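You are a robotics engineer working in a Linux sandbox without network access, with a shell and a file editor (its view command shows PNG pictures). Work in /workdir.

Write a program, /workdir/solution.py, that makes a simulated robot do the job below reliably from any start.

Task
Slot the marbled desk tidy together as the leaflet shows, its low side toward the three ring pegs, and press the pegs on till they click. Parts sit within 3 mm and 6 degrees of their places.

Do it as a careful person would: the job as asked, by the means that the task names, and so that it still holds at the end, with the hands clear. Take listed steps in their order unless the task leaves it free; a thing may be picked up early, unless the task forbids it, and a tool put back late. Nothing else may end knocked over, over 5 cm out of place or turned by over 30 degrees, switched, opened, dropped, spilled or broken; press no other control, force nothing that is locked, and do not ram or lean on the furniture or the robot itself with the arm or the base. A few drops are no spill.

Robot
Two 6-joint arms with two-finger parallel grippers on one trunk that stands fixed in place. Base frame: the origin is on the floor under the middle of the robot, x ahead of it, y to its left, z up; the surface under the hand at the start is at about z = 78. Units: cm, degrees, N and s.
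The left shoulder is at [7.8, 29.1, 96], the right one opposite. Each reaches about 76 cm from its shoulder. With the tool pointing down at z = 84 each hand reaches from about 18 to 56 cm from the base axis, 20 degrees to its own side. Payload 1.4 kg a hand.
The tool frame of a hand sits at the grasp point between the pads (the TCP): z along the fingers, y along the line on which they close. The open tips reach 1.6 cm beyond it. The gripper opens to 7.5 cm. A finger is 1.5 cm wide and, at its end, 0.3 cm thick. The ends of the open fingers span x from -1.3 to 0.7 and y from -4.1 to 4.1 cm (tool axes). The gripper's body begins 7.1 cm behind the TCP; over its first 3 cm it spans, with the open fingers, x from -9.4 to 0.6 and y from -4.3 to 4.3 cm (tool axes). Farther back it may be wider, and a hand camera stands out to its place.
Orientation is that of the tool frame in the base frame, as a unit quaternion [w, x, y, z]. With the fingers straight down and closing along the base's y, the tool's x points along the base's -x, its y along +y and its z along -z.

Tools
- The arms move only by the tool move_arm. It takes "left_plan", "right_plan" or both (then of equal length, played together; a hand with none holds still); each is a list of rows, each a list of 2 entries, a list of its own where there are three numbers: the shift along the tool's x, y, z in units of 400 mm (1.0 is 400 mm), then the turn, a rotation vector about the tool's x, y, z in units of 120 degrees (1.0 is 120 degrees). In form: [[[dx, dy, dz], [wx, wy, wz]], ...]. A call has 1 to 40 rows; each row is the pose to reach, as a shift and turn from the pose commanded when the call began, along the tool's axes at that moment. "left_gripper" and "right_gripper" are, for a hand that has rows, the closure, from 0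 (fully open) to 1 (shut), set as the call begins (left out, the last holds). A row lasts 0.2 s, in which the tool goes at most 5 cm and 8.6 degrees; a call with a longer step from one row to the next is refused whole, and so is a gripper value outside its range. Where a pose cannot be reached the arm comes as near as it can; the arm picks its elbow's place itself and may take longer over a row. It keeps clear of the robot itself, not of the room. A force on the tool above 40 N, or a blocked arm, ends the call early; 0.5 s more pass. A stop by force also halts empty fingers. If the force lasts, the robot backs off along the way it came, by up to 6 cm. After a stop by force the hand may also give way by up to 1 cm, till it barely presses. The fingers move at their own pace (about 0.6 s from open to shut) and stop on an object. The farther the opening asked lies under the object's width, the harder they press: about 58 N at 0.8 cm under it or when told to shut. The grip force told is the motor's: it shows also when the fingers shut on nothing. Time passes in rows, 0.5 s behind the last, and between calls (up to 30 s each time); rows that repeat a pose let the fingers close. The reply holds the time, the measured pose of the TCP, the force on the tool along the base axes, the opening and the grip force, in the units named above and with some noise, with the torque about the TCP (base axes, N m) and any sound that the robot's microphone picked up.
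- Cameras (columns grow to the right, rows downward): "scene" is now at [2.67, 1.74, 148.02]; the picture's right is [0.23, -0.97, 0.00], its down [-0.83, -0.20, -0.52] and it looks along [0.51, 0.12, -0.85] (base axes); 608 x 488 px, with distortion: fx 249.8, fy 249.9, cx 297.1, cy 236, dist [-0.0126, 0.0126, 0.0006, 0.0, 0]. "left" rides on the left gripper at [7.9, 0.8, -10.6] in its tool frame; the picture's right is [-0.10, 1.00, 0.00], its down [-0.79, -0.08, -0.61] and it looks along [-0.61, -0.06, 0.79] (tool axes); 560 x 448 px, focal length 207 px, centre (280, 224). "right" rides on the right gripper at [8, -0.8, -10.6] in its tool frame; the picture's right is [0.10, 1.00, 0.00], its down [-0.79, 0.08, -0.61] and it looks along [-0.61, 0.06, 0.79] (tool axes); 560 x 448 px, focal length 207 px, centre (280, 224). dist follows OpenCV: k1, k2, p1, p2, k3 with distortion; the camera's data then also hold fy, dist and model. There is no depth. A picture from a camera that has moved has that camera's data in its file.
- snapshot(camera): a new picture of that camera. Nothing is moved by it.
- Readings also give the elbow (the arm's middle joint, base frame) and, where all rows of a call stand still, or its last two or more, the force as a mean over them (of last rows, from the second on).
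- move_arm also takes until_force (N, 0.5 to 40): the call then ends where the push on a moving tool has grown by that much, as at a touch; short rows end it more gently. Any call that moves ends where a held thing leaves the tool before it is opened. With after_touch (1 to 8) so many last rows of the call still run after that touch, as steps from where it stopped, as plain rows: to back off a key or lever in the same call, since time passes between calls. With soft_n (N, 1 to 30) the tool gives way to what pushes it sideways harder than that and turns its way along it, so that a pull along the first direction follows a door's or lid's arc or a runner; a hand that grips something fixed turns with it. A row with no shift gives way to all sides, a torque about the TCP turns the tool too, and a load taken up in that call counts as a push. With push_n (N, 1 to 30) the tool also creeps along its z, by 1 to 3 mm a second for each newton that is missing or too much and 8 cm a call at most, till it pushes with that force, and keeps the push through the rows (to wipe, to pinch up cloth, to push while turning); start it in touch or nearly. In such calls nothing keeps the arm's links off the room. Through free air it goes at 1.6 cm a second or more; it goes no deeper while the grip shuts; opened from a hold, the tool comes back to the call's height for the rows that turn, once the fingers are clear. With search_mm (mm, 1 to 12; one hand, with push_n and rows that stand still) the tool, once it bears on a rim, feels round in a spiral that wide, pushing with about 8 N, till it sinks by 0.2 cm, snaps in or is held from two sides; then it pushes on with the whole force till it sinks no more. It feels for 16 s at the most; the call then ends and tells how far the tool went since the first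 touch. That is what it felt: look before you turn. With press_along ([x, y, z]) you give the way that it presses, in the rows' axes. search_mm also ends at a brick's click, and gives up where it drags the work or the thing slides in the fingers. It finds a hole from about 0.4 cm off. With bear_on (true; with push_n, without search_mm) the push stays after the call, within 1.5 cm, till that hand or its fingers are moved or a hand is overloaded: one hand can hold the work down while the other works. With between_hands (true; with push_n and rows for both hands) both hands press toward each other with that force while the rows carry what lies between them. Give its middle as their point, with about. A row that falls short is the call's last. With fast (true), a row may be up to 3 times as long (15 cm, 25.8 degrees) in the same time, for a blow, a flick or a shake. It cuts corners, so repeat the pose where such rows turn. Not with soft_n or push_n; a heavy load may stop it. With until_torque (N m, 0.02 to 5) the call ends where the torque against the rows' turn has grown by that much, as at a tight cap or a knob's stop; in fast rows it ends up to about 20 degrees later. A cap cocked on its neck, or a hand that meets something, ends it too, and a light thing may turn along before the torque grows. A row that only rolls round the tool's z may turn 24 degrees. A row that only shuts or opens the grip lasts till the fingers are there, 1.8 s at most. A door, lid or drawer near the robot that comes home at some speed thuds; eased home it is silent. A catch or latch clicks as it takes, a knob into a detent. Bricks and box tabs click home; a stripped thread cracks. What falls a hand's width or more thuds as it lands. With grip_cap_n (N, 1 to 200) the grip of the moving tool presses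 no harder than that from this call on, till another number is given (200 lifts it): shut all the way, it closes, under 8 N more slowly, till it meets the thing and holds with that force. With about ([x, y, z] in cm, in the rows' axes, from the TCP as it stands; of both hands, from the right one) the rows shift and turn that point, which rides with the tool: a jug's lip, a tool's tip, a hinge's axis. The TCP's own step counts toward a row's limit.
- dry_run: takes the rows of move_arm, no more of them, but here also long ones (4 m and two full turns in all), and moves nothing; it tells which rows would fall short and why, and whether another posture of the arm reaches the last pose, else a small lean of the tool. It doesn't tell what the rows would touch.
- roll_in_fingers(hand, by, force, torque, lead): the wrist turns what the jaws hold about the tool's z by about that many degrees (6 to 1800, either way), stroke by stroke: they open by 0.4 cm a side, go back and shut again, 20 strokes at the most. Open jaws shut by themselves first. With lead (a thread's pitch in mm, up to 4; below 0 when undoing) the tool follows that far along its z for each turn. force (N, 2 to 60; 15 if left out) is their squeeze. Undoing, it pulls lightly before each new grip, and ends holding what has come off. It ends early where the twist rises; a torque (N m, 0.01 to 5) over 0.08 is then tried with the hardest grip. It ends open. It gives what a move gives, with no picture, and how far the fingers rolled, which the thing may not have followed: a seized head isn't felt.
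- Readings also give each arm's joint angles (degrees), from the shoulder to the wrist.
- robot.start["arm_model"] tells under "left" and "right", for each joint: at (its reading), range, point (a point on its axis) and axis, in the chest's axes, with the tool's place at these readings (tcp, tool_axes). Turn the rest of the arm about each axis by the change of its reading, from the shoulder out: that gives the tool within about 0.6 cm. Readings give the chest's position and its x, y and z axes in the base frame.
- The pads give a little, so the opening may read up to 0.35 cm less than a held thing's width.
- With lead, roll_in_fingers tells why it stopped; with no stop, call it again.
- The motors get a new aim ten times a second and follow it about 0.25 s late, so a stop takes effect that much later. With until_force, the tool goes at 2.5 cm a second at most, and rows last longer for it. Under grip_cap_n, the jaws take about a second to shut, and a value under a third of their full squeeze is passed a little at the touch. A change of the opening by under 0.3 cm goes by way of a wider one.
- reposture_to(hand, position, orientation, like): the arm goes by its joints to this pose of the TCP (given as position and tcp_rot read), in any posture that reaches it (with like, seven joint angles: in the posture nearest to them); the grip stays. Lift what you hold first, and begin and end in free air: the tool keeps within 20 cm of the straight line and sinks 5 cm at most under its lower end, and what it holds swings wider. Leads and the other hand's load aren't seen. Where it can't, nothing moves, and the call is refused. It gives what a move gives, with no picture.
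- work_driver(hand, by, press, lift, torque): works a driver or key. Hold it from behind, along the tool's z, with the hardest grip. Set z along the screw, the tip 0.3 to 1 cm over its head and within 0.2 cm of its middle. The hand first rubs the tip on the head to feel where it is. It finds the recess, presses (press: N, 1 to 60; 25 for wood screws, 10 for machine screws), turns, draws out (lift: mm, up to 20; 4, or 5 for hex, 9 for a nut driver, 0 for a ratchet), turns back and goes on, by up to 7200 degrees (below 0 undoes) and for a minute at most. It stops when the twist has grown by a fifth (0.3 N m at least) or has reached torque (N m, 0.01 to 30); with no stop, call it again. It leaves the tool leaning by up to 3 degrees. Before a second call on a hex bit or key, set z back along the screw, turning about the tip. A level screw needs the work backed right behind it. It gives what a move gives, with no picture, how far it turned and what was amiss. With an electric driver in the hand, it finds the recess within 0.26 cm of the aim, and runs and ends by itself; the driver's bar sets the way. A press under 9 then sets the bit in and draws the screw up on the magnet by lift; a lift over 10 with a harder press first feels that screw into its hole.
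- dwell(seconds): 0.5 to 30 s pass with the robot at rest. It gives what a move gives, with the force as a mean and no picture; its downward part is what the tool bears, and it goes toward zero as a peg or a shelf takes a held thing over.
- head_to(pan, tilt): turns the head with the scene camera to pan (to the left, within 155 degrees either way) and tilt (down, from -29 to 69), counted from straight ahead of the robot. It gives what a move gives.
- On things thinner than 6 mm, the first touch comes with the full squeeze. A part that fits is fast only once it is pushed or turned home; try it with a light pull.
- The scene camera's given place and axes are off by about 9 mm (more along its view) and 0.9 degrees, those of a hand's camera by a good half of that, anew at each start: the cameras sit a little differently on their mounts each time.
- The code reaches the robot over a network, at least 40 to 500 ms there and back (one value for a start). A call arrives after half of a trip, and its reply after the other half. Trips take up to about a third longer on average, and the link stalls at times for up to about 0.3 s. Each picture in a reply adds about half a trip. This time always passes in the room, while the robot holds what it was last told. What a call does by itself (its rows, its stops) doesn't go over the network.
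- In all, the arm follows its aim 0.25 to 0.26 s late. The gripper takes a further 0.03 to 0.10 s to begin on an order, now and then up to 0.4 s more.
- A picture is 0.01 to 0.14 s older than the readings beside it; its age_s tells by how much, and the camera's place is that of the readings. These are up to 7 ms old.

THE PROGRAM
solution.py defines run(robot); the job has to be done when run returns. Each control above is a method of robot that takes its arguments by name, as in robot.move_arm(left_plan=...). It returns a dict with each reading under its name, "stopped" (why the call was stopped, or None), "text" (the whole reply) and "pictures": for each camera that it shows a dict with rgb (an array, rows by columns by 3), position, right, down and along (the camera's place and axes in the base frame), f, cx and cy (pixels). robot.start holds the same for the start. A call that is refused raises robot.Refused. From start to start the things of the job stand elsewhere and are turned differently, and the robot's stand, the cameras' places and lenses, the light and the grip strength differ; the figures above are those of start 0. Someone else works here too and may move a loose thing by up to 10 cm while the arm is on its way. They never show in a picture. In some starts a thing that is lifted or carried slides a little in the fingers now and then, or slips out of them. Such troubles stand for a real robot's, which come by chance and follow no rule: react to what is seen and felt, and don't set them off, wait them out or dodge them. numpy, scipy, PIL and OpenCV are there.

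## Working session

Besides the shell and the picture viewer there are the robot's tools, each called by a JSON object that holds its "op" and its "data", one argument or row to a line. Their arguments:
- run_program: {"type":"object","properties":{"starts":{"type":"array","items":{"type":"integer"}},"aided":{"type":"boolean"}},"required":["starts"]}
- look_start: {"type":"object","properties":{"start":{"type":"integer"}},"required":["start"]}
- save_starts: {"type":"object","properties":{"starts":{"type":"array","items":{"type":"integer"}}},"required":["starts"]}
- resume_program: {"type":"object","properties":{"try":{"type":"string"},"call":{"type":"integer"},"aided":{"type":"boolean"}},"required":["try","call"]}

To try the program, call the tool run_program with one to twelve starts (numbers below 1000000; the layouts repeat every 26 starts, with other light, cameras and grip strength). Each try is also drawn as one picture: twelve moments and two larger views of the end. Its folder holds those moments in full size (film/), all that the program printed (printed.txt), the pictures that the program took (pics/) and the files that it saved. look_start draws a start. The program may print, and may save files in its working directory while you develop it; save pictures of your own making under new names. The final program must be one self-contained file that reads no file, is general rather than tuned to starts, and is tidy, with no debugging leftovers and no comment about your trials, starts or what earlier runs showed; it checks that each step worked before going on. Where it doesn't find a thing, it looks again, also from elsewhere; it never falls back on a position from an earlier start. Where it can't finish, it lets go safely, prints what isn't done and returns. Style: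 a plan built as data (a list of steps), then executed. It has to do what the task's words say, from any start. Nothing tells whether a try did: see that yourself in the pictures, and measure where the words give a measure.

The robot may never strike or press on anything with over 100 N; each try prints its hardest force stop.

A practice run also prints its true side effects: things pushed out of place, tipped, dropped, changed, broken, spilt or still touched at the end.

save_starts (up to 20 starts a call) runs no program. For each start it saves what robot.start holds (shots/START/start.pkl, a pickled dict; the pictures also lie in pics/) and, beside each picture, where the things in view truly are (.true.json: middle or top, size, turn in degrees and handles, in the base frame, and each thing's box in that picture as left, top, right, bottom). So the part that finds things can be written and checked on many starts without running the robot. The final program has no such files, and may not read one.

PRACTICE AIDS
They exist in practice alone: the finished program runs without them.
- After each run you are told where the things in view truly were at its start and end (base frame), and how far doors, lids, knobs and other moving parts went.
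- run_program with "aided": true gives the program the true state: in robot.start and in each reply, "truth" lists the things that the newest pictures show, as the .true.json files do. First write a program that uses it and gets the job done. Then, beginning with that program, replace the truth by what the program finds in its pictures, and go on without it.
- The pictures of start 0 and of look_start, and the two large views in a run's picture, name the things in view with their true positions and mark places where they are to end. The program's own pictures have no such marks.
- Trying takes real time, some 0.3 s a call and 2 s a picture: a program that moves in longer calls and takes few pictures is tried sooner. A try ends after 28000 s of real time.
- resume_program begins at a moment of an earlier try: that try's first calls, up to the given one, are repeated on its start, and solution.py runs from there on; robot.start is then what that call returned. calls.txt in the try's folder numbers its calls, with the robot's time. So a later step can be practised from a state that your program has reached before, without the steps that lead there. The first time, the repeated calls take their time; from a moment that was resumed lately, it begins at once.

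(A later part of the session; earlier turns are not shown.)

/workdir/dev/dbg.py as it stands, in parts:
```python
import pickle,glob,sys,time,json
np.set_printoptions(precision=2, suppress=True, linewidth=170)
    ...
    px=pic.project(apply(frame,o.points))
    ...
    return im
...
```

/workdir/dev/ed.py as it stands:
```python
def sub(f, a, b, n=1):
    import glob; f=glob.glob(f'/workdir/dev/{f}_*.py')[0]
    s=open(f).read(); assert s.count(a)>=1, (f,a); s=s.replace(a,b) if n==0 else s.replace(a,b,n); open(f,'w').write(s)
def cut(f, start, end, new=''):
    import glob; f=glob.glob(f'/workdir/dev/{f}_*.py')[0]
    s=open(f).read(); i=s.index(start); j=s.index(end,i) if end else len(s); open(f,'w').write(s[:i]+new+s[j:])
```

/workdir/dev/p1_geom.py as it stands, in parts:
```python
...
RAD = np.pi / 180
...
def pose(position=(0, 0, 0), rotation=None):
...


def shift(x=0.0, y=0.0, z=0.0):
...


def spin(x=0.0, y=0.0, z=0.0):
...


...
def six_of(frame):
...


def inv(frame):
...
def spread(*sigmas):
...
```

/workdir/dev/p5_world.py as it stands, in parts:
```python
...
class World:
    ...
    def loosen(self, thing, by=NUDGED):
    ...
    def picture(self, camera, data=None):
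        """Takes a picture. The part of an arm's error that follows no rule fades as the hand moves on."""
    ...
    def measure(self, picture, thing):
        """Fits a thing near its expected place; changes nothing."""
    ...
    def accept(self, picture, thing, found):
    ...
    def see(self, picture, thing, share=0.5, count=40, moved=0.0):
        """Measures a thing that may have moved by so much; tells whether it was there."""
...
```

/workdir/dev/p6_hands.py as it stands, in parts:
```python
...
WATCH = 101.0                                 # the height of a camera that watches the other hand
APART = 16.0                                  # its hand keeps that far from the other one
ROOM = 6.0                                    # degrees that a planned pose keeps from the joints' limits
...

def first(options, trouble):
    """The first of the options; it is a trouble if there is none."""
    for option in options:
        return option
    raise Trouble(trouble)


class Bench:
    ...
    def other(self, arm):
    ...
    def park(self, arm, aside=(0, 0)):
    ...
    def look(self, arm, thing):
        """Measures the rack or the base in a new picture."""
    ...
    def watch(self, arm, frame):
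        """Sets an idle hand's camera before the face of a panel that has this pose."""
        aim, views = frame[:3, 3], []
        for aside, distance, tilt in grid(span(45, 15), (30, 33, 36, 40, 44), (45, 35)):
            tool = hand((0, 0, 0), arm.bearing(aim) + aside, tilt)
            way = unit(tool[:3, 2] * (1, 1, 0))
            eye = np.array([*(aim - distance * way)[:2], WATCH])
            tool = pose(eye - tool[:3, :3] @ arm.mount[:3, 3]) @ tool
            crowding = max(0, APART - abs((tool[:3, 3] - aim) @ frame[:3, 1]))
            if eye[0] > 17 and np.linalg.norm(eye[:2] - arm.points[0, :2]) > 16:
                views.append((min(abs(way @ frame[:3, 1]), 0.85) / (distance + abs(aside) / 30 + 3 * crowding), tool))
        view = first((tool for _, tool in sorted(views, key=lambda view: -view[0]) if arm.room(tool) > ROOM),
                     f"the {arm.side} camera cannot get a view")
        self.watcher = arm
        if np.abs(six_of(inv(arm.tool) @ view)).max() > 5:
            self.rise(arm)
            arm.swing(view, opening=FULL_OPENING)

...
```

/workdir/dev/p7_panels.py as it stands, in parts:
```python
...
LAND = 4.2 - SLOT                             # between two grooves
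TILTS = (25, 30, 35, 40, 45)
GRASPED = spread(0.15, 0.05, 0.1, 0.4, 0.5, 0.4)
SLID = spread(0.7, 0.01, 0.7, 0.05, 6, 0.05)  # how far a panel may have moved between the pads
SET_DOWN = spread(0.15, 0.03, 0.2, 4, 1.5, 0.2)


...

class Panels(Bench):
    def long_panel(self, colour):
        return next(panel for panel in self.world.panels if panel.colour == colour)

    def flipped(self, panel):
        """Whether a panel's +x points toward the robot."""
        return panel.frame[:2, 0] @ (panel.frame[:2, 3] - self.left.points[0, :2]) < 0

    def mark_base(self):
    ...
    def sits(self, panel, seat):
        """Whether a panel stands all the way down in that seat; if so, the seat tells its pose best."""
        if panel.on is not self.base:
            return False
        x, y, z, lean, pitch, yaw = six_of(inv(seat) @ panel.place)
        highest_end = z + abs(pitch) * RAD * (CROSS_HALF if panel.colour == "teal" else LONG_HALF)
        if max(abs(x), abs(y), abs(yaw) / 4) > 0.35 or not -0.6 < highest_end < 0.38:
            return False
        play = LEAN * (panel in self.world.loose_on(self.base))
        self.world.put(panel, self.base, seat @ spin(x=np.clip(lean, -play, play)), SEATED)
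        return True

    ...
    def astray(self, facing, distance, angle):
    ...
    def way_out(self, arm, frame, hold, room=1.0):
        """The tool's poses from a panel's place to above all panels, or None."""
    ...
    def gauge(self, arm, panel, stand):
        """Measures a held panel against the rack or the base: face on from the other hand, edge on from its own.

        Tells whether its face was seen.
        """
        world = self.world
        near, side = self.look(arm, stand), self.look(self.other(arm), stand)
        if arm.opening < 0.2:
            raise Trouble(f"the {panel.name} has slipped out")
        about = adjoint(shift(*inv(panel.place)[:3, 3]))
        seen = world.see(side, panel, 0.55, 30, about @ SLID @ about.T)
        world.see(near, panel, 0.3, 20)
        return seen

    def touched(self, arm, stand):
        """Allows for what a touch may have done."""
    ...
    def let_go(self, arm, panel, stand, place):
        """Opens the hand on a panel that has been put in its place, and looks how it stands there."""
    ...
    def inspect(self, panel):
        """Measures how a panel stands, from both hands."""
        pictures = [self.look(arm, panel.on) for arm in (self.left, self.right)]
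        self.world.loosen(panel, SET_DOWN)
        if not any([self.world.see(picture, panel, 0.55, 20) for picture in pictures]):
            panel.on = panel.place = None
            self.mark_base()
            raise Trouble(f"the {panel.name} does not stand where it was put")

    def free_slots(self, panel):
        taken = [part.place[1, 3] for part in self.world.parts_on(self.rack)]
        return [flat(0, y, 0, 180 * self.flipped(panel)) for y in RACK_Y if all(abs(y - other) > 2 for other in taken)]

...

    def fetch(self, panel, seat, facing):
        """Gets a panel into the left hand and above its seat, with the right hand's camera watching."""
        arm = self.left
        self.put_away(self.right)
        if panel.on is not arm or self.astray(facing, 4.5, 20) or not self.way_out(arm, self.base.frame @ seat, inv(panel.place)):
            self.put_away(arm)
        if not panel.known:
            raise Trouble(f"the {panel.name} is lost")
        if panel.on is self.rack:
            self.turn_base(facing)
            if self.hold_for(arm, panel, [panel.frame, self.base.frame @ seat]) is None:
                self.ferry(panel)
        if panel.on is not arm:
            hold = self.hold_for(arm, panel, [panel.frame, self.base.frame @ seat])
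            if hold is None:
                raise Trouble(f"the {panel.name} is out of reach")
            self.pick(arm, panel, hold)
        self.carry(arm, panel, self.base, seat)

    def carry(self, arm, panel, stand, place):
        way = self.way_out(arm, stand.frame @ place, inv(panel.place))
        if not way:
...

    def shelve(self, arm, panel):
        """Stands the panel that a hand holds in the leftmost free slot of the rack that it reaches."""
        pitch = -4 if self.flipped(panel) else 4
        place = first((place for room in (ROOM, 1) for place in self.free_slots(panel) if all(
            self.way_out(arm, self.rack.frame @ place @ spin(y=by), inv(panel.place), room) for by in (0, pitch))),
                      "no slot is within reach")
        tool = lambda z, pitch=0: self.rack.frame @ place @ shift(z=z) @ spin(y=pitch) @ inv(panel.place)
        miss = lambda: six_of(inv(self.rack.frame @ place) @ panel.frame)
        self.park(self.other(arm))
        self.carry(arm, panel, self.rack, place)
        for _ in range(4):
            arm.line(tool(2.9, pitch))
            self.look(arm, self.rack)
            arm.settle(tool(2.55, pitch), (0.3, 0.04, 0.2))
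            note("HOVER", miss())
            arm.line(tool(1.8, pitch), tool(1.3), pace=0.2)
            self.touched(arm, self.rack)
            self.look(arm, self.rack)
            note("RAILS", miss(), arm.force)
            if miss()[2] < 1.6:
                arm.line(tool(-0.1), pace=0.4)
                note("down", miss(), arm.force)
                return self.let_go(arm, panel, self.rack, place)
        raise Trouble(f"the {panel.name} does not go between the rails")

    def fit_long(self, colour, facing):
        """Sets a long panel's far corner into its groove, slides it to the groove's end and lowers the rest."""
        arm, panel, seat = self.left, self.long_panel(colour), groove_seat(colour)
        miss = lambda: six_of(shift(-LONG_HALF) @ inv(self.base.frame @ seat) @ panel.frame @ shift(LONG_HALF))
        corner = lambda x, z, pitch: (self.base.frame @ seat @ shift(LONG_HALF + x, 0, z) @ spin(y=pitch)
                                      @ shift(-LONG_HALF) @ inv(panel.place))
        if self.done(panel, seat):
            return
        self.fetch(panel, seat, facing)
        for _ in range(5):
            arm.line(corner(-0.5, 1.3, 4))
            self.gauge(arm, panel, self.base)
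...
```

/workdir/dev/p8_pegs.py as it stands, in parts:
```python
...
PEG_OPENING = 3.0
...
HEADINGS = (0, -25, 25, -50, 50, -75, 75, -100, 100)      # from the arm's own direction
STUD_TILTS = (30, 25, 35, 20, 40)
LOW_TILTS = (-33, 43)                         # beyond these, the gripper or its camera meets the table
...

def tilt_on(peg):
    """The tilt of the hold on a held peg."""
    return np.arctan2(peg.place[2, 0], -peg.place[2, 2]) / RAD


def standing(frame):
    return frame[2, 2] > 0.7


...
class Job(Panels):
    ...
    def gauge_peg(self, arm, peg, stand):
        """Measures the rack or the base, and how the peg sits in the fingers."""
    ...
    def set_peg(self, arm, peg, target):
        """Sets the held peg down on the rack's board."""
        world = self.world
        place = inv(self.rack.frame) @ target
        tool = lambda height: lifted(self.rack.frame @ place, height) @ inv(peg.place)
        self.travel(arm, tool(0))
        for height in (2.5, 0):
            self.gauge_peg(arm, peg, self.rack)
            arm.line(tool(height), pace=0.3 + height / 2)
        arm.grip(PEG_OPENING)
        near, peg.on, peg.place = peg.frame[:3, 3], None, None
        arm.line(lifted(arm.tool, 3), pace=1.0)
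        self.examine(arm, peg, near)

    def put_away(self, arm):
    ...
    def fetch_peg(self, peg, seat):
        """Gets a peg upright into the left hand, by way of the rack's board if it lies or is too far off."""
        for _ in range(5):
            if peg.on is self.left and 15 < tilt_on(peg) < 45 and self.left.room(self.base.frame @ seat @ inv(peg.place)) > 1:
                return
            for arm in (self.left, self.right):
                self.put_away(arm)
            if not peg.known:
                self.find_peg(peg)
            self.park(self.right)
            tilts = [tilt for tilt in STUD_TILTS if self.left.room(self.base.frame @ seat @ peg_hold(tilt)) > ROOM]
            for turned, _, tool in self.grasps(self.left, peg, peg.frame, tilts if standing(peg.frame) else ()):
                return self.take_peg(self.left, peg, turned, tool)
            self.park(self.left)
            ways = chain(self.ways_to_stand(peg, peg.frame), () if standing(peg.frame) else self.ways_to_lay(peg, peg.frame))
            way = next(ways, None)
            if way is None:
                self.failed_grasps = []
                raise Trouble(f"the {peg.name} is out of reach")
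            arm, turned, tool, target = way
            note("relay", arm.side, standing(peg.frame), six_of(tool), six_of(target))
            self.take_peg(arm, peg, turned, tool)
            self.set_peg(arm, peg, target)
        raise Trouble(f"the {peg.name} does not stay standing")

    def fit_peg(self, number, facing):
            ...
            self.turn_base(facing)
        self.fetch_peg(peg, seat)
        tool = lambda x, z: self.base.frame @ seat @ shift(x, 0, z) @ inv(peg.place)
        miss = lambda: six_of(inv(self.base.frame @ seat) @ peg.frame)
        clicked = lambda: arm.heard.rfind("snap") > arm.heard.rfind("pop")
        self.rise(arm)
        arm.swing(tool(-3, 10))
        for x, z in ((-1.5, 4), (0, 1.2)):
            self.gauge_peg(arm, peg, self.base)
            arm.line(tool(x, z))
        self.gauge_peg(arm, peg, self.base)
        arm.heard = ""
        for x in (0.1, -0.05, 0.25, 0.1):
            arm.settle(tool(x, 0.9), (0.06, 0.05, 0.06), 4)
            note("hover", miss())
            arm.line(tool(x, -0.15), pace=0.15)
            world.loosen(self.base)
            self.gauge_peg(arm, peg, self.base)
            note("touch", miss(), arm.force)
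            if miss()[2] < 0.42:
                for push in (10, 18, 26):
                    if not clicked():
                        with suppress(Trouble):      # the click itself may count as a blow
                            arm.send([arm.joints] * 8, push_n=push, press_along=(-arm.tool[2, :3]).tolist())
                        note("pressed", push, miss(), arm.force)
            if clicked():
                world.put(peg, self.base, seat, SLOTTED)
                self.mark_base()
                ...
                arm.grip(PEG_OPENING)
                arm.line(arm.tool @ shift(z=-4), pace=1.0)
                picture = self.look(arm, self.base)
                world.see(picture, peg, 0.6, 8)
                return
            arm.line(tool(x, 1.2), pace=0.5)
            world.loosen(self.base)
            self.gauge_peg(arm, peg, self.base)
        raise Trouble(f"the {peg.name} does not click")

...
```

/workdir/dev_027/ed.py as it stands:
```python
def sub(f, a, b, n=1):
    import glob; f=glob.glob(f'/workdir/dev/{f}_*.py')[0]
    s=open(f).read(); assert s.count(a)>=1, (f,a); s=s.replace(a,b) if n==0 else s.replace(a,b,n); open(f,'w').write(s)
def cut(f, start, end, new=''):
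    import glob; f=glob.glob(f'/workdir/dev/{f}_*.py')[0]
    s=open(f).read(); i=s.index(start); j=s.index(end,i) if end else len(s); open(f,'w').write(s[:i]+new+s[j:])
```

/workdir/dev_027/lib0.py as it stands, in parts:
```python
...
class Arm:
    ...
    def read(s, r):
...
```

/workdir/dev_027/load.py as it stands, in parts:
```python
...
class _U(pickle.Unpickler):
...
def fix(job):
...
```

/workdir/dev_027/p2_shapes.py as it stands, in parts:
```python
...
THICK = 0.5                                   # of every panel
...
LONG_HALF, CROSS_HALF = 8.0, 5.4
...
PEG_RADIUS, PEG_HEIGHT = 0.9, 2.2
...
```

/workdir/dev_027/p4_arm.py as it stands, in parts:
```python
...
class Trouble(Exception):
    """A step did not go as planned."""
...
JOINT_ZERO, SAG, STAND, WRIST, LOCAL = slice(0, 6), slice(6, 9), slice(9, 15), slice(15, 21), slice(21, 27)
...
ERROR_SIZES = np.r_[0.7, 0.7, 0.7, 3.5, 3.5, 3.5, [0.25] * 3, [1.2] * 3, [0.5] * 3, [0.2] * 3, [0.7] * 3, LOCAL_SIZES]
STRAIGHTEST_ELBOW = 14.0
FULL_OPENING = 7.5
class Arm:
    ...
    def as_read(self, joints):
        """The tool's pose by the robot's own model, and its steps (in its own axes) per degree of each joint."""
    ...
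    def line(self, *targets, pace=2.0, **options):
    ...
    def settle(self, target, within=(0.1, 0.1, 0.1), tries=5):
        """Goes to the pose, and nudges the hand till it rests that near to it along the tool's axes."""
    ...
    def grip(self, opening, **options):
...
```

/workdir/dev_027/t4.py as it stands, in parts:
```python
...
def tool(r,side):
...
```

View /workdir/pics/a.png

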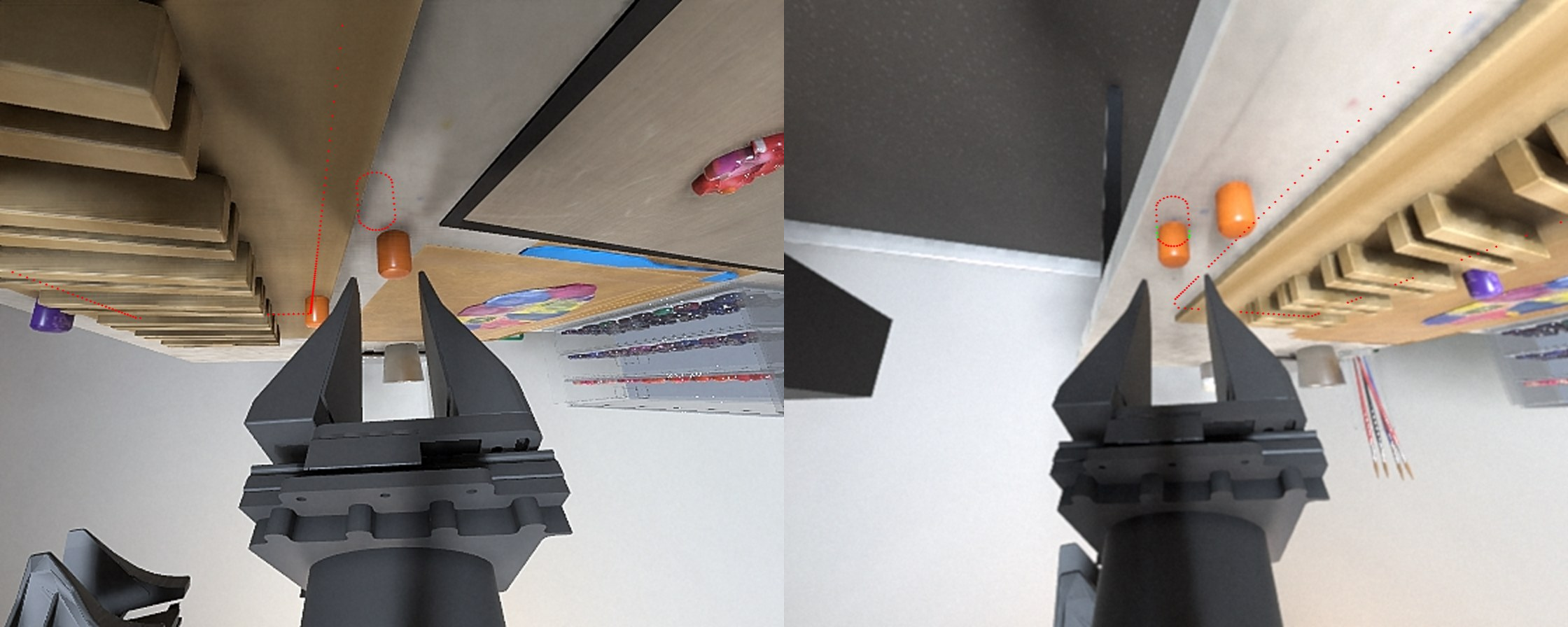

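```bash
cd /workdir && cat > dev/t33.py <<'EOF'
exec(open('dev/load.py').read())
def note(*a): pass
import os,re
for run in ('028_start86','028_start95','028_start98'):
  rows=[]
  for f in sorted(glob.glob(f'runs/{run}/snap*.pkz')):
    n=int(f[-7:-4])
    job,cam,data=_U(io.BytesIO(zlib.decompress(open(f,'rb').read()))).load(); fix(job)
    if cam=='scene': continue
    a=job.world.arms[cam]; j0=a.joints.copy(); r0=a.reading.copy(); 
    u,_,v=np.linalg.svd(np.array([data["right"], data["down"], data["along"]], float).T)
    r=pose(data['position'],u@v)@inv(a.told_mount); d=six_of(inv(r0)@r)
    rows.append((np.linalg.norm(d[:3]),n,cam,d,j0,data.get('age_s')))
  m=np.array([r[0] for r in rows]); print(run,np.percentile(m,[50,80,90,95,99]))
  for r in sorted(rows,key=lambda r:-r[0])[:5]: print('  ',*r[1:])
  for r in rows:
    if (run,r[1]) in (('028_start86',428),('028_start95',444),('028_start98',485)): print(' *',*r[1:])
EOF
python3 dev/t33.py; sed -n 425,429p runs/028_start86/calls.txt
```

```text
028_start86 [0.05 0.16 0.18 0.19 0.22]
   197 left [ 0.15 -0.08 -0.13  0.01 -0.06 -0.02] [ 28.31   3.52 105.56  35.72  57.47 -41.47] 0.046
   166 left [ 0.13 -0.17 -0.04  0.08  0.11  0.09] [ 24.43  30.77  94.91  38.24  76.59 -47.11] 0.035
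   129 left [ 0.17 -0.1  -0.08  0.07  0.02  0.05] [ 27.94   3.32 105.67  35.62  57.47 -41.33] 0.044
   99 left [ 0.2  -0.06  0.03  0.26  0.05  0.04] [ 28.23  21.25 104.25  35.93  76.04 -42.61] 0.046
   426 left [ 0.15 -0.1  -0.1   0.09 -0.08 -0.01] [ 35.02  44.75  60.87  35.93  70.11 -26.81] 0.043
 * 428 left [ 0.11 -0.09 -0.09  0.08 -0.1   0.02] [ 39.45  75.89  20.11  43.03  72.77 -23.87] 0.042
028_start95 [0.08 0.18 0.2  0.22 0.24]
   444 left [ 0.31  0.05  0.01  0.04  0.33 -0.06] [63.64 72.55 24.97 43.28 88.79 -3.39] 0.05
   374 left [ 0.25  0.04 -0.02  0.03  0.04 -0.06] [ 19.29  28.54  74.45  57.54  57.32 -64.32] 0.026
   71 left [ 0.23  0.04 -0.07  0.03  0.11  0.  ] [ 23.57  35.23  64.1   60.    57.32 -63.28] 0.039
   466 left [ 0.22  0.06 -0.07  0.01  0.03 -0.04] [ 60.47  67.7   45.49  26.28  70.9  -25.54] 0.055
   402 left [0.22 0.06 0.06 0.07 0.14 0.1 ] [ 14.85  35.72  59.66  60.26  74.33 -37.34] 0.05
 * 444 left [ 0.31  0.05  0.01  0.04  0.33 -0.06] [63.64 72.55 24.97 43.28 88.79 -3.39] 0.05
028_start98 [0.1  0.13 0.14 0.16 0.19]
   383 left [ 0.06  0.19  0.1  -0.1  -0.    0.01] [ -8.6   17.23 115.82  29.23  66.99 -39.27] 0.089
   505 left [ 0.09  0.19  0.01 -0.21 -0.09  0.11] [ 53.13  67.08  40.64  39.93  68.93 -21.23] 0.088
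   503 left [ 0.04  0.18 -0.02 -0.16 -0.18  0.05] [ 53.36  64.75  41.03  41.48  69.34 -21.31] 0.087
   538 left [-0.03  0.16  0.1  -0.22 -0.24  0.06] [ -1.57  11.01 150.22 -21.09  58.9  -24.67] 0.091
   374 left [ 0.08  0.14  0.09 -0.13  0.13  0.09] [ 37.25  30.06 111.19  12.42  87.49   1.1 ] 0.091
 * 485 left [ 0.04  0.08 -0.01 -0.15 -0.03  0.13] [55.86 64.89 37.12 51.44 87.13  1.16] 0.075
425 630.9 s move_arm
426 631.0 s snapshot
427 633.1 s move_arm
428 633.2 s snapshot
429 635.1 s move_arm
```

```bash
cd /workdir && cat > dev/t34.py <<'EOF'
exec(open('dev/load.py').read())
def note(*a): pass
for run,n in (('028_start86',428),('028_start95',444),('027_start73',278),('028_start98',485)):
    job,cam,data=_U(io.BytesIO(zlib.decompress(open(f'runs/{run}/snap{n:03d}.pkz','rb').read()))).load(); fix(job)
    a=job.left; j0=a.joints.copy(); t0=a.tool; w=job.world
    p=w.picture(cam,data); print(run,n,j0,a.joints,'tool jump',six_of(inv(t0)@a.tool),'fk-reading',six_of(inv(a.as_read(a.joints)[0])@a.reading))
    print('   true-read',six_of(inv(a.reading)@a.tool), 'errors',a.errors[:9])
    loc=w.index['left'][LOCAL]; w.covariance[loc,loc]+=np.array([1,1,1,2,2,2])**2
    f=w.measure(p,job.rack); t1=a.tool; w.accept(p,job.rack,f); print('   share',f.share,f.count,six_of(inv(t1)@a.tool),a.tool[:3,3]-t1[:3,3])
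EOF
python3 dev/t34.py
```

```text
028_start86 428 [ 39.45  75.89  20.11  43.03  72.77 -23.87] [ 39.42  73.25  25.52  40.2   72.64 -23.89] tool jump [ 0.17 -0.08 -0.02 -0.05 -0.09 -0.03] fk-reading [-0.  0.  0.  0.  0. -0.]
   true-read [ 1.17  0.33  0.31  1.08  2.83 -2.67] errors [ 0.15 -0.33  0.08  2.25 -0.1   1.96  0.05  0.03  0.14]
   share 1.0 66 [ 2.14 -0.74  0.96  1.12  3.22 -1.15] [-1.03  0.64 -2.14]
028_start95 444 [63.64 72.55 24.97 43.28 88.79 -3.39] [63.56 71.31 27.76 42.07 88.71 -3.4 ] tool jump [ 0.31  0.01  0.02  0.11  0.35 -0.05] fk-reading [-0.  0.  0.  0.  0. -0.]
   true-read [ 2.25  0.25 -0.39 -1.33  3.93 -3.52] errors [ 0.25 -0.49 -0.19  3.2   1.45  3.75  0.04  0.08  0.13]
   share 0.7922077922077922 61 [ 1.07 -0.14  0.39 -0.81  1.81 -0.23] [-0.42  0.52 -0.94]
027_start73 278 [ 55.58  67.68  21.72  70.16 106.1   49.73] [ 55.61  67.14  23.31  69.73 106.18  49.8 ] tool jump [ 0.17  0.11  0.2  -0.48  0.22  0.11] fk-reading [ 0.  0.  0.  0. -0. -0.]
   true-read [-0.72  1.25  1.28 -6.03 -0.52 -2.27] errors [ 0.13 -0.29 -0.    3.84  3.96  3.92  0.06  0.02  0.23]
   share 0.9009433962264151 191 [ 1.5   1.2   0.73 -1.81  1.72  1.14] [-1.06  1.17 -1.32]
028_start98 485 [55.86 64.89 37.12 51.44 87.13  1.16] [55.83 64.65 37.62 51.15 87.27  1.  ] tool jump [ 0.03  0.05  0.   -0.05 -0.03  0.11] fk-reading [ 0.  0.  0.  0. -0.  0.]
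   true-read [-1.29 -0.03  0.06 -2.25 -3.49  1.78] errors [-0.15 -0.43  0.14 -4.52  1.89 -1.61  0.05  0.04  0.1 ]
   share 1.0 95 [ 0.08  0.03 -0.07  0.05  0.01  0.05] [-0.03  0.1   0.02]
```

```bash
cd /workdir && cat > /tmp/e2.py <<'EOF'
exec(open('dev/ed.py').read())
sub('p4','STRAIGHTEST_ELBOW = 14.0','STRAIGHTEST_ELBOW = 27.0                      # a straighter arm droops more than it reads')
# watcher
sub('p6','(30, 33, 36, 40, 44)','(29, 32, 35, 39, 44)')
sub('p6','3 * crowding','2 * crowding')
sub('p6','APART = 16.0 ','APART = 12.5 ')
sub('p7','world.see(side, panel, 0.55, 30,','world.see(side, panel, 0.55, 20,')
# tilt of a held part
cut('p8','def tilt_on(','def standing(','')
sub('p6','def first(options','''def tilt_on(part):
    """The tilt of the hand when the part that it holds is upright."""
    return np.arctan2(-part.place[0, 2], -part.place[2, 2]) / RAD


def first(options''')
# inspect
cut('p7','        if not any([self.world.see(picture, panel, 0.55, 20)','    def free_slots(','''        measured = [self.world.see(picture, panel, 0.55, 20) for picture in pictures]
        if not any(measured) and max(self.world.measure(picture, panel).share for picture in pictures) < 0.35:
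            raise Trouble(f"the {panel.name} does not stand where it was put")

''')
# fetch / shelve
sub('p7','''    def fetch(self, panel, seat, facing):''','''    def holds_well(self, panel, seat):
        """Whether the left hand holds a panel so that it can bring it to its seat."""
        return (panel.on is self.left and USABLE_TILTS[0] < tilt_on(panel) < USABLE_TILTS[1]
                and self.way_out(self.left, self.base.frame @ seat, inv(panel.place)))

    def fetch(self, panel, seat, facing):''')
sub('p7','''        if panel.on is not arm or self.astray(facing, 4.5, 20) or not self.way_out(arm, self.base.frame @ seat, inv(panel.place)):
''','''        if self.astray(facing, 4.5, 20) or not self.holds_well(panel, seat):
''')
sub('p7','''        self.carry(arm, panel, self.base, seat)
''','''        self.carry(arm, panel, self.base, seat)
        if not self.holds_well(panel, seat):
            raise Trouble(f"the {panel.name} has turned between the fingers")
''')
sub('p7','TILTS = (25, 30, 35, 40, 45)\n','TILTS, USABLE_TILTS = (25, 30, 35, 40, 45), (-5, 54)\n')
sub('p7','''class Panels(Bench):''','''def half_of(panel):
    return CROSS_HALF if panel.colour == "teal" else LONG_HALF


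def on_corner(panel, pitch):
    """A panel's pose, counted from its level one, when it is tipped by so much over a lower corner."""
    corner = shift(np.sign(pitch) * half_of(panel))
    return corner @ spin(y=pitch) @ inv(corner)


class Panels(Bench):''')
sub('p7','abs(pitch) * RAD * (CROSS_HALF if panel.colour == "teal" else LONG_HALF)','abs(pitch) * RAD * half_of(panel)')
cut('p7','    def shelve(','    def fit_long(','''    def shelve(self, arm, panel):
        """Stands the panel that a hand holds in the leftmost free slot of the rack that it reaches.

        One that has turned far between the pads lands on a corner, and is turned back in a light grip.
        """
        away = -1 if self.flipped(panel) else 1
        pitches = [by for by in (0, 10, -10, 20, -20, 30, -30) if USABLE_TILTS[0] < tilt_on(panel) - away * by < USABLE_TILTS[1]]
        reaches = lambda place, room: all(self.way_out(arm, self.rack.frame @ place @ spin(y=by), inv(panel.place), room)
                                          for by in (0, 4 * away))
        slot, pitch = first(((slot, pitch) for pitch in pitches for room in (ROOM, 1) for slot in self.free_slots(panel)
                             if reaches(slot @ on_corner(panel, pitch), room)), "no slot is within reach")
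        place = slot @ on_corner(panel, pitch)
        tool = lambda z, dip=0: self.rack.frame @ shift(z=z) @ place @ spin(y=dip * away) @ inv(panel.place)
        miss = lambda: six_of(inv(self.rack.frame @ place) @ panel.frame)
        self.park(self.other(arm))
        self.carry(arm, panel, self.rack, place)
        for _ in range(4):
            arm.line(tool(2.9, 4))
            self.look(arm, self.rack)
            arm.settle(tool(2.55, 4), (0.3, 0.04, 0.2))
            note("HOVER", pitch, miss())
            arm.line(tool(1.8, 4), tool(1.3), pace=0.2)
            self.touched(arm, self.rack)
            self.look(arm, self.rack)
            note("RAILS", miss(), arm.force)
            if miss()[2] < 1.6:
                arm.line(tool(-0.1), pace=0.4)
                note("down", miss(), arm.force)
                if pitch:
                    level = self.rack.frame @ slot @ inv(panel.place)
                    arm.line(pose(level[:3, 3], arm.tool[:3, :3]), pace=0.3, opening=THICK - 0.1)
                    note("pivot", arm.force, arm.opening, arm.squeeze)
                return self.let_go(arm, panel, self.rack, slot)
        raise Trouble(f"the {panel.name} does not go between the rails")

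''')
sub('p7','SET_DOWN = spread(0.15, 0.03, 0.2, 4, 1.5, 0.2)','SET_DOWN = spread(0.15, 0.03, 0.2, 4, 1.5, 0.2)\nSHELVED = spread(0.6, 0.03, 0.1, 2, 0.7, 0.3)')
sub('p7','self.world.loosen(panel, SET_DOWN)','self.world.loosen(panel, SET_DOWN if panel.on is self.base else SHELVED)')
# pegs
sub('p8','STUD_TILTS = (30, 25, 35, 20, 40)','STUD_TILTS = (30, 35, 27, 40)                 # a steeper hand gets between the cross panels')
sub('p8','15 < tilt_on(peg) < 45','24 < tilt_on(peg) < 46')
sub('p8','if miss()[2] < 0.42:','if (np.abs(miss()[:3]) < (0.5, 0.3, 0.42)).all():')
sub('p8','''                arm.grip(PEG_OPENING)
                arm.line(arm.tool @ shift(z=-4), pace=1.0)
                picture = self.look(arm, self.base)
                world.see(picture, peg, 0.6, 8)
                return''','''                arm.grip(2 * PEG_RADIUS + 0.6)
                arm.line(arm.tool @ shift(z=-4), pace=1.0)
                self.look(arm, self.base)
                return''')
sub('p8','''        raise Trouble(f"the {peg.name} does not click")''','''        self.put_away(arm)
        raise Trouble(f"the {peg.name} does not click")''')
sub('p8','''        self.gauge_peg(arm, peg, self.base)
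        arm.heard = ""
''','''        self.gauge_peg(arm, peg, self.base)
        if not 22 < tilt_on(peg) < 54:
            raise Trouble(f"the {peg.name} has turned between the fingers")
        arm.heard = ""
''')
EOF
python3 /tmp/e2.py; (python3 dev/t29.py 2 3 5 6 8 9 12 13 > /tmp/a.txt; python3 dev/t14.py $(seq 0 12) >> /tmp/a.txt) & (python3 dev/t29.py 14 15 17 20 24 25 > /tmp/b.txt;  python3 dev/t14.py $(seq 13 25) >> /tmp/b.txt); wait; cat /tmp/a.txt /tmp/b.txt; grep -h "touch " runs/02[678]*/log.txt | awk '{gsub(/[\[\]]/," "); print $4,$5,$6}' | sort -n | tr '\n' ';'
```

```text
2 t35 r21 92/6 92/0 | Ft30 r15 92/6 92/0 | t45 r16 92/6 92/0 | Ft35 r22 92/6 92/0 | t25 r20 92/3 92/0 | t35 r20 92/6 92/0 | Ft25 r20 92/3 92/0 2s
3 t25 r22 92/0 92/0 | t40 r11 92/9 92/0 | t25 r16 92/0 92/0 | t25 r9 92/9 92/0 | t25 r32 92/0 92/0 | t25 r24 92/0 92/0 | Ft25 r32 92/0 92/0 1s
5 t25 r9 92/6 92/0 | Ft25 r14 92/6 92/0 | t45 r10 92/3 92/0 | Ft30 r23 92/6 92/0 | t25 r21 92/0 92/0 | t25 r10 92/6 92/0 | Ft25 r21 92/0 92/0 1s
6 t40 r14 92/6 92/0 | Ft40 r20 92/6 92/0 | Ft35 r13 92/6 92/0 | Ft40 r15 92/6 92/0 | t25 r17 92/6 92/0 | t45 r18 92/6 92/0 | Ft25 r17 92/6 92/0 2s
8 t35 r11 92/9 92/0 | Ft30 r9 92/9 92/0 | Ft30 r11 92/6 92/0 | Ft35 r12 92/6 92/0 | t25 r12 92/0 92/0 | t40 r9 92/9 92/0 | Ft25 r12 92/0 92/0 2s
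9 t25 r14 92/3 92/0 | Ft25 r19 92/3 92/0 | t30 r14 92/6 92/0 | t45 r13 92/6 92/0 | t25 r27 92/0 92/0 | t25 r17 92/3 92/0 | Ft25 r27 92/0 92/0 1s
12 t25 r14 92/3 92/0 | t45 r6 92/12 92/0 | t30 r16 92/6 92/0 | t45 r16 92/6 92/0 | t25 r27 92/0 92/0 | t25 r18 92/3 92/0 | Ft25 r27 92/0 92/0 1s
13 t25 r16 92/0 92/0 | Ft25 r20 92/0 92/0 | t25 r11 92/6 92/0 | t40 r14 92/9 92/0 | t25 r29 92/0 92/0 | t25 r17 92/0 92/0 | Ft25 r29 92/0 92/0 1s
0 [30, 35, 27, 40] ['right', 'L30/0', 'L30/0'] 1s
1 [30, 35, 27, 40] ['L30/0', 'right', 'L30/0'] 3s
2 [30, 35, 27, 40] ['L30/0', 'L40/0', 'right'] 2s
3 [30, 35, 27, 40] ['L30/50', 'right', 'L30/0'] 1s
4 [30, 35, 27, 40] ['L30/0', 'L30/0', 'L30/0'] 0s
5 [30, 35, 27, 40] ['right', 'L35/-25', 'right'] 3s
6 [30, 35, 27, 40] ['right', 'right', 'right'] 6s
7 [30, 35, 27, 40] ['L30/0', 'right', 'right'] 2s
8 [30, 35, 27, 40] ['right', 'L35/0', 'right'] 4s
9 [30, 35, 27, 40] ['right', 'right', 'L30/0'] 4s
10 [30, 35, 27, 40] ['L30/0', 'right', 'L35/0'] 1s
11 [30, 35, 27, 40] ['L30/0', 'L30/0', 'L35/0'] 0s
12 [30, 35, 27, 40] ['right', 'right', 'right'] 6s
14 t25 r10 92/0 92/0 | Ft25 r15 92/0 92/0 | t30 r12 92/6 92/0 | t45 r13 92/9 92/0 | t25 r27 92/0 92/0 | t25 r12 92/0 92/0 | Ft25 r27 92/0 92/0 2s
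15 t40 r14 92/6 92/0 | Ft40 r20 92/6 92/0 | Ft35 r14 92/6 92/0 | Ft40 r16 92/6 92/0 | t25 r11 92/3 92/0 | t45 r18 92/6 92/0 | Ft25 r11 92/3 92/0 2s
17 t45 r12 92/6 92/0 | Ft45 r10 92/6 92/0 | Ft45 r16 92/6 92/0 | Ft45 r8 92/9 92/0 | t30 r17 92/6 92/0 | Ft30 r17 92/6 92/0 | Ft30 r17 92/6 92/0 2s
20 t25 r13 92/0 92/0 | t45 r9 92/9 92/0 | t25 r12 92/6 92/0 | t40 r10 92/6 92/0 | t25 r29 92/0 92/0 | t25 r16 92/0 92/0 | Ft25 r29 92/0 92/0 1s
24 t25 r15 92/3 92/0 | Ft25 r11 92/0 92/0 | t30 r16 92/6 92/0 | t45 r15 92/6 92/0 | t25 r28 92/0 92/0 | t25 r18 92/3 92/0 | Ft25 r28 92/0 92/0 1s
25 t25 r12 92/0 92/0 | t45 r12 92/6 92/0 | t25 r17 92/6 92/0 | t40 r22 92/6 92/0 | t25 r30 92/0 92/0 | t25 r19 92/0 92/0 | Ft25 r28 92/0 92/0 1s
13 [30, 35, 27, 40] ['right', 'right', 'left'] 4s
14 [30, 35, 27, 40] ['L30/0', 'right', 'L30/0'] 1s
15 [30, 35, 27, 40] ['right', 'L30/0', 'right'] 5s
16 [30, 35, 27, 40] ['L30/0', 'right', 'L30/0'] 1s
17 [30, 35, 27, 40] ['L35/0', 'right', 'right'] 5s
18 [30, 35, 27, 40] ['L30/0', 'right', 'L40/0'] 3s
19 [30, 35, 27, 40] ['L30/0', 'L30/0', 'L30/0'] 0s
20 [30, 35, 27, 40] ['right', 'right', 'L30/0'] 5s
21 [30, 35, 27, 40] ['L30/0', 'L30/0', 'L30/0'] 0s
22 [30, 35, 27, 40] ['L30/0', 'right', 'L30/0'] 1s
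23 [30, 35, 27, 40] ['L35/0', 'L40/0', 'L30/0'] 0s
24 [30, 35, 27, 40] ['right', 'right', 'L30/0'] 2s
25 [30, 35, 27, 40] ['L35/0', 'L30/0', 'L30/0'] 0s
-0.18 0.02 0.1;-0.09 -0. 0.13;-0.07 -0.05 0.05;0.01 -0.05 0.12;0.02 -0.07 -0.02;0.03 -0.06 0.1;0.04 -0.01 -0.06;0.04 -0.04 0.17;0.04 -0.06 0.24;0.05 -0.04 0.33;0.05 -0.05 0.22;0.06 -0.03 -0.01;0.06 -0.03 -0.07;0.06 -0.04 0.05;0.07 -0.02 0.21;0.07 -0.03 -0.05;0.07 -0.04 0.1;0.07 -0.05 0.03;0.07 -0.06 0.12;0.07 -0.07 -0.07;0.08 -0.05 0.18;0.09 -0.03 0.3;0.09 -0.07 0.2;0.09 -0.22 0.53;0.1 -0.03 -0.01;0.1 -0.05 -0.03;0.1 -0.05 0.08;0.1 -0.07 0.13;0.1 -0.09 0.27;0.11 0.02 -0.07;0.12 -0.02 0.06;0.12 -0.02 0.24;0.12 -0.03 0.21;0.12 -0.05 0.3;0.12 -0.06 0.03;0.12 0.01 0.13;0.13 -0.01 0.26;0.13 -0.04 -0.03;0.13 -0.05 0.18;0.13 -0.07 0.19;0.13 0.01 0.03;0.14 -0.01 0.28;0.14 -0.02 0.22;0.14 -0.07 -0.05;0.15 -0.03 0.1;0.15 -0.04 -0.03;0.15 -0.05 0.21;0.15 -0.06 0.2;0.15 -0.07 -0.09;0.15 -0.1 0.37;0.16 -0.06 0.29;0.16 0. -0.06;0.17 -0. 0.07;0.17 0.01 0.19;0.18 -0. 0.25;0.18 -0.01 0.11;0.18 -0.07 0.04;0.18 0.01 0.06;0.18 0.02 0.21;0.19 -0.02 -0.1;0.19 -0.03 0.14;0.19 -0.05 -0.02;0.19 -0.06 -0.11;0.2 -0.01 -0.02;0.2 -0.21 0.51;0.21 -0.03 0.13;0.22 -0. 0.11;0.22 -0.03 0.16;0.22 0. -0.17;0.23 -0.06 -0.04;0.23 -0.22 0.53;0.25 -0.03 0.01;0.25 -0.07 0.26;0.26 -0.1 0.48;0.27 -0.06 0.34;0.28 -0.08 0.32;0.29 0.03 0.21;0.3 0.13 0.49;0.31 -0.03 0.14;0.33 0.05 0.54;0.76 0.1 0.53;0.83 0.16 0.23;0.88 0.15 0.5;0.88 0.24 0.46;
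```

```bash
cd /workdir && cat build.sh && wc -l dev/p*.py dev/hooks.py && ls runs | tail -15
```

```text
#!/bin/bash
# build.sh [UPTO [statefile]]
cat dev/p[1-9]_*.py dev/hooks.py > solution.py
[ -n "$1" ] && echo "UPTO = $1" >> solution.py
[ -n "$2" ] && echo "RESUME = '$(base64 -w0 $2)'" >> solution.py
python3 -m py_compile solution.py && wc -l solution.py
   106 dev/p1_geom.py
   178 dev/p2_shapes.py
   319 dev/p3_vision.py
   177 dev/p4_arm.py
   233 dev/p5_world.py
   174 dev/p6_hands.py
   405 dev/p7_panels.py
   324 dev/p8_pegs.py
    53 dev/p9_plan.py
    61 dev/hooks.py
  2030 total
027_start74
027_start75
027_start77
028_start102
028_start103
028_start81
028_start82
028_start83
028_start85
028_start86
028_start91
028_start95
028_start96
028_start97
028_start98
```

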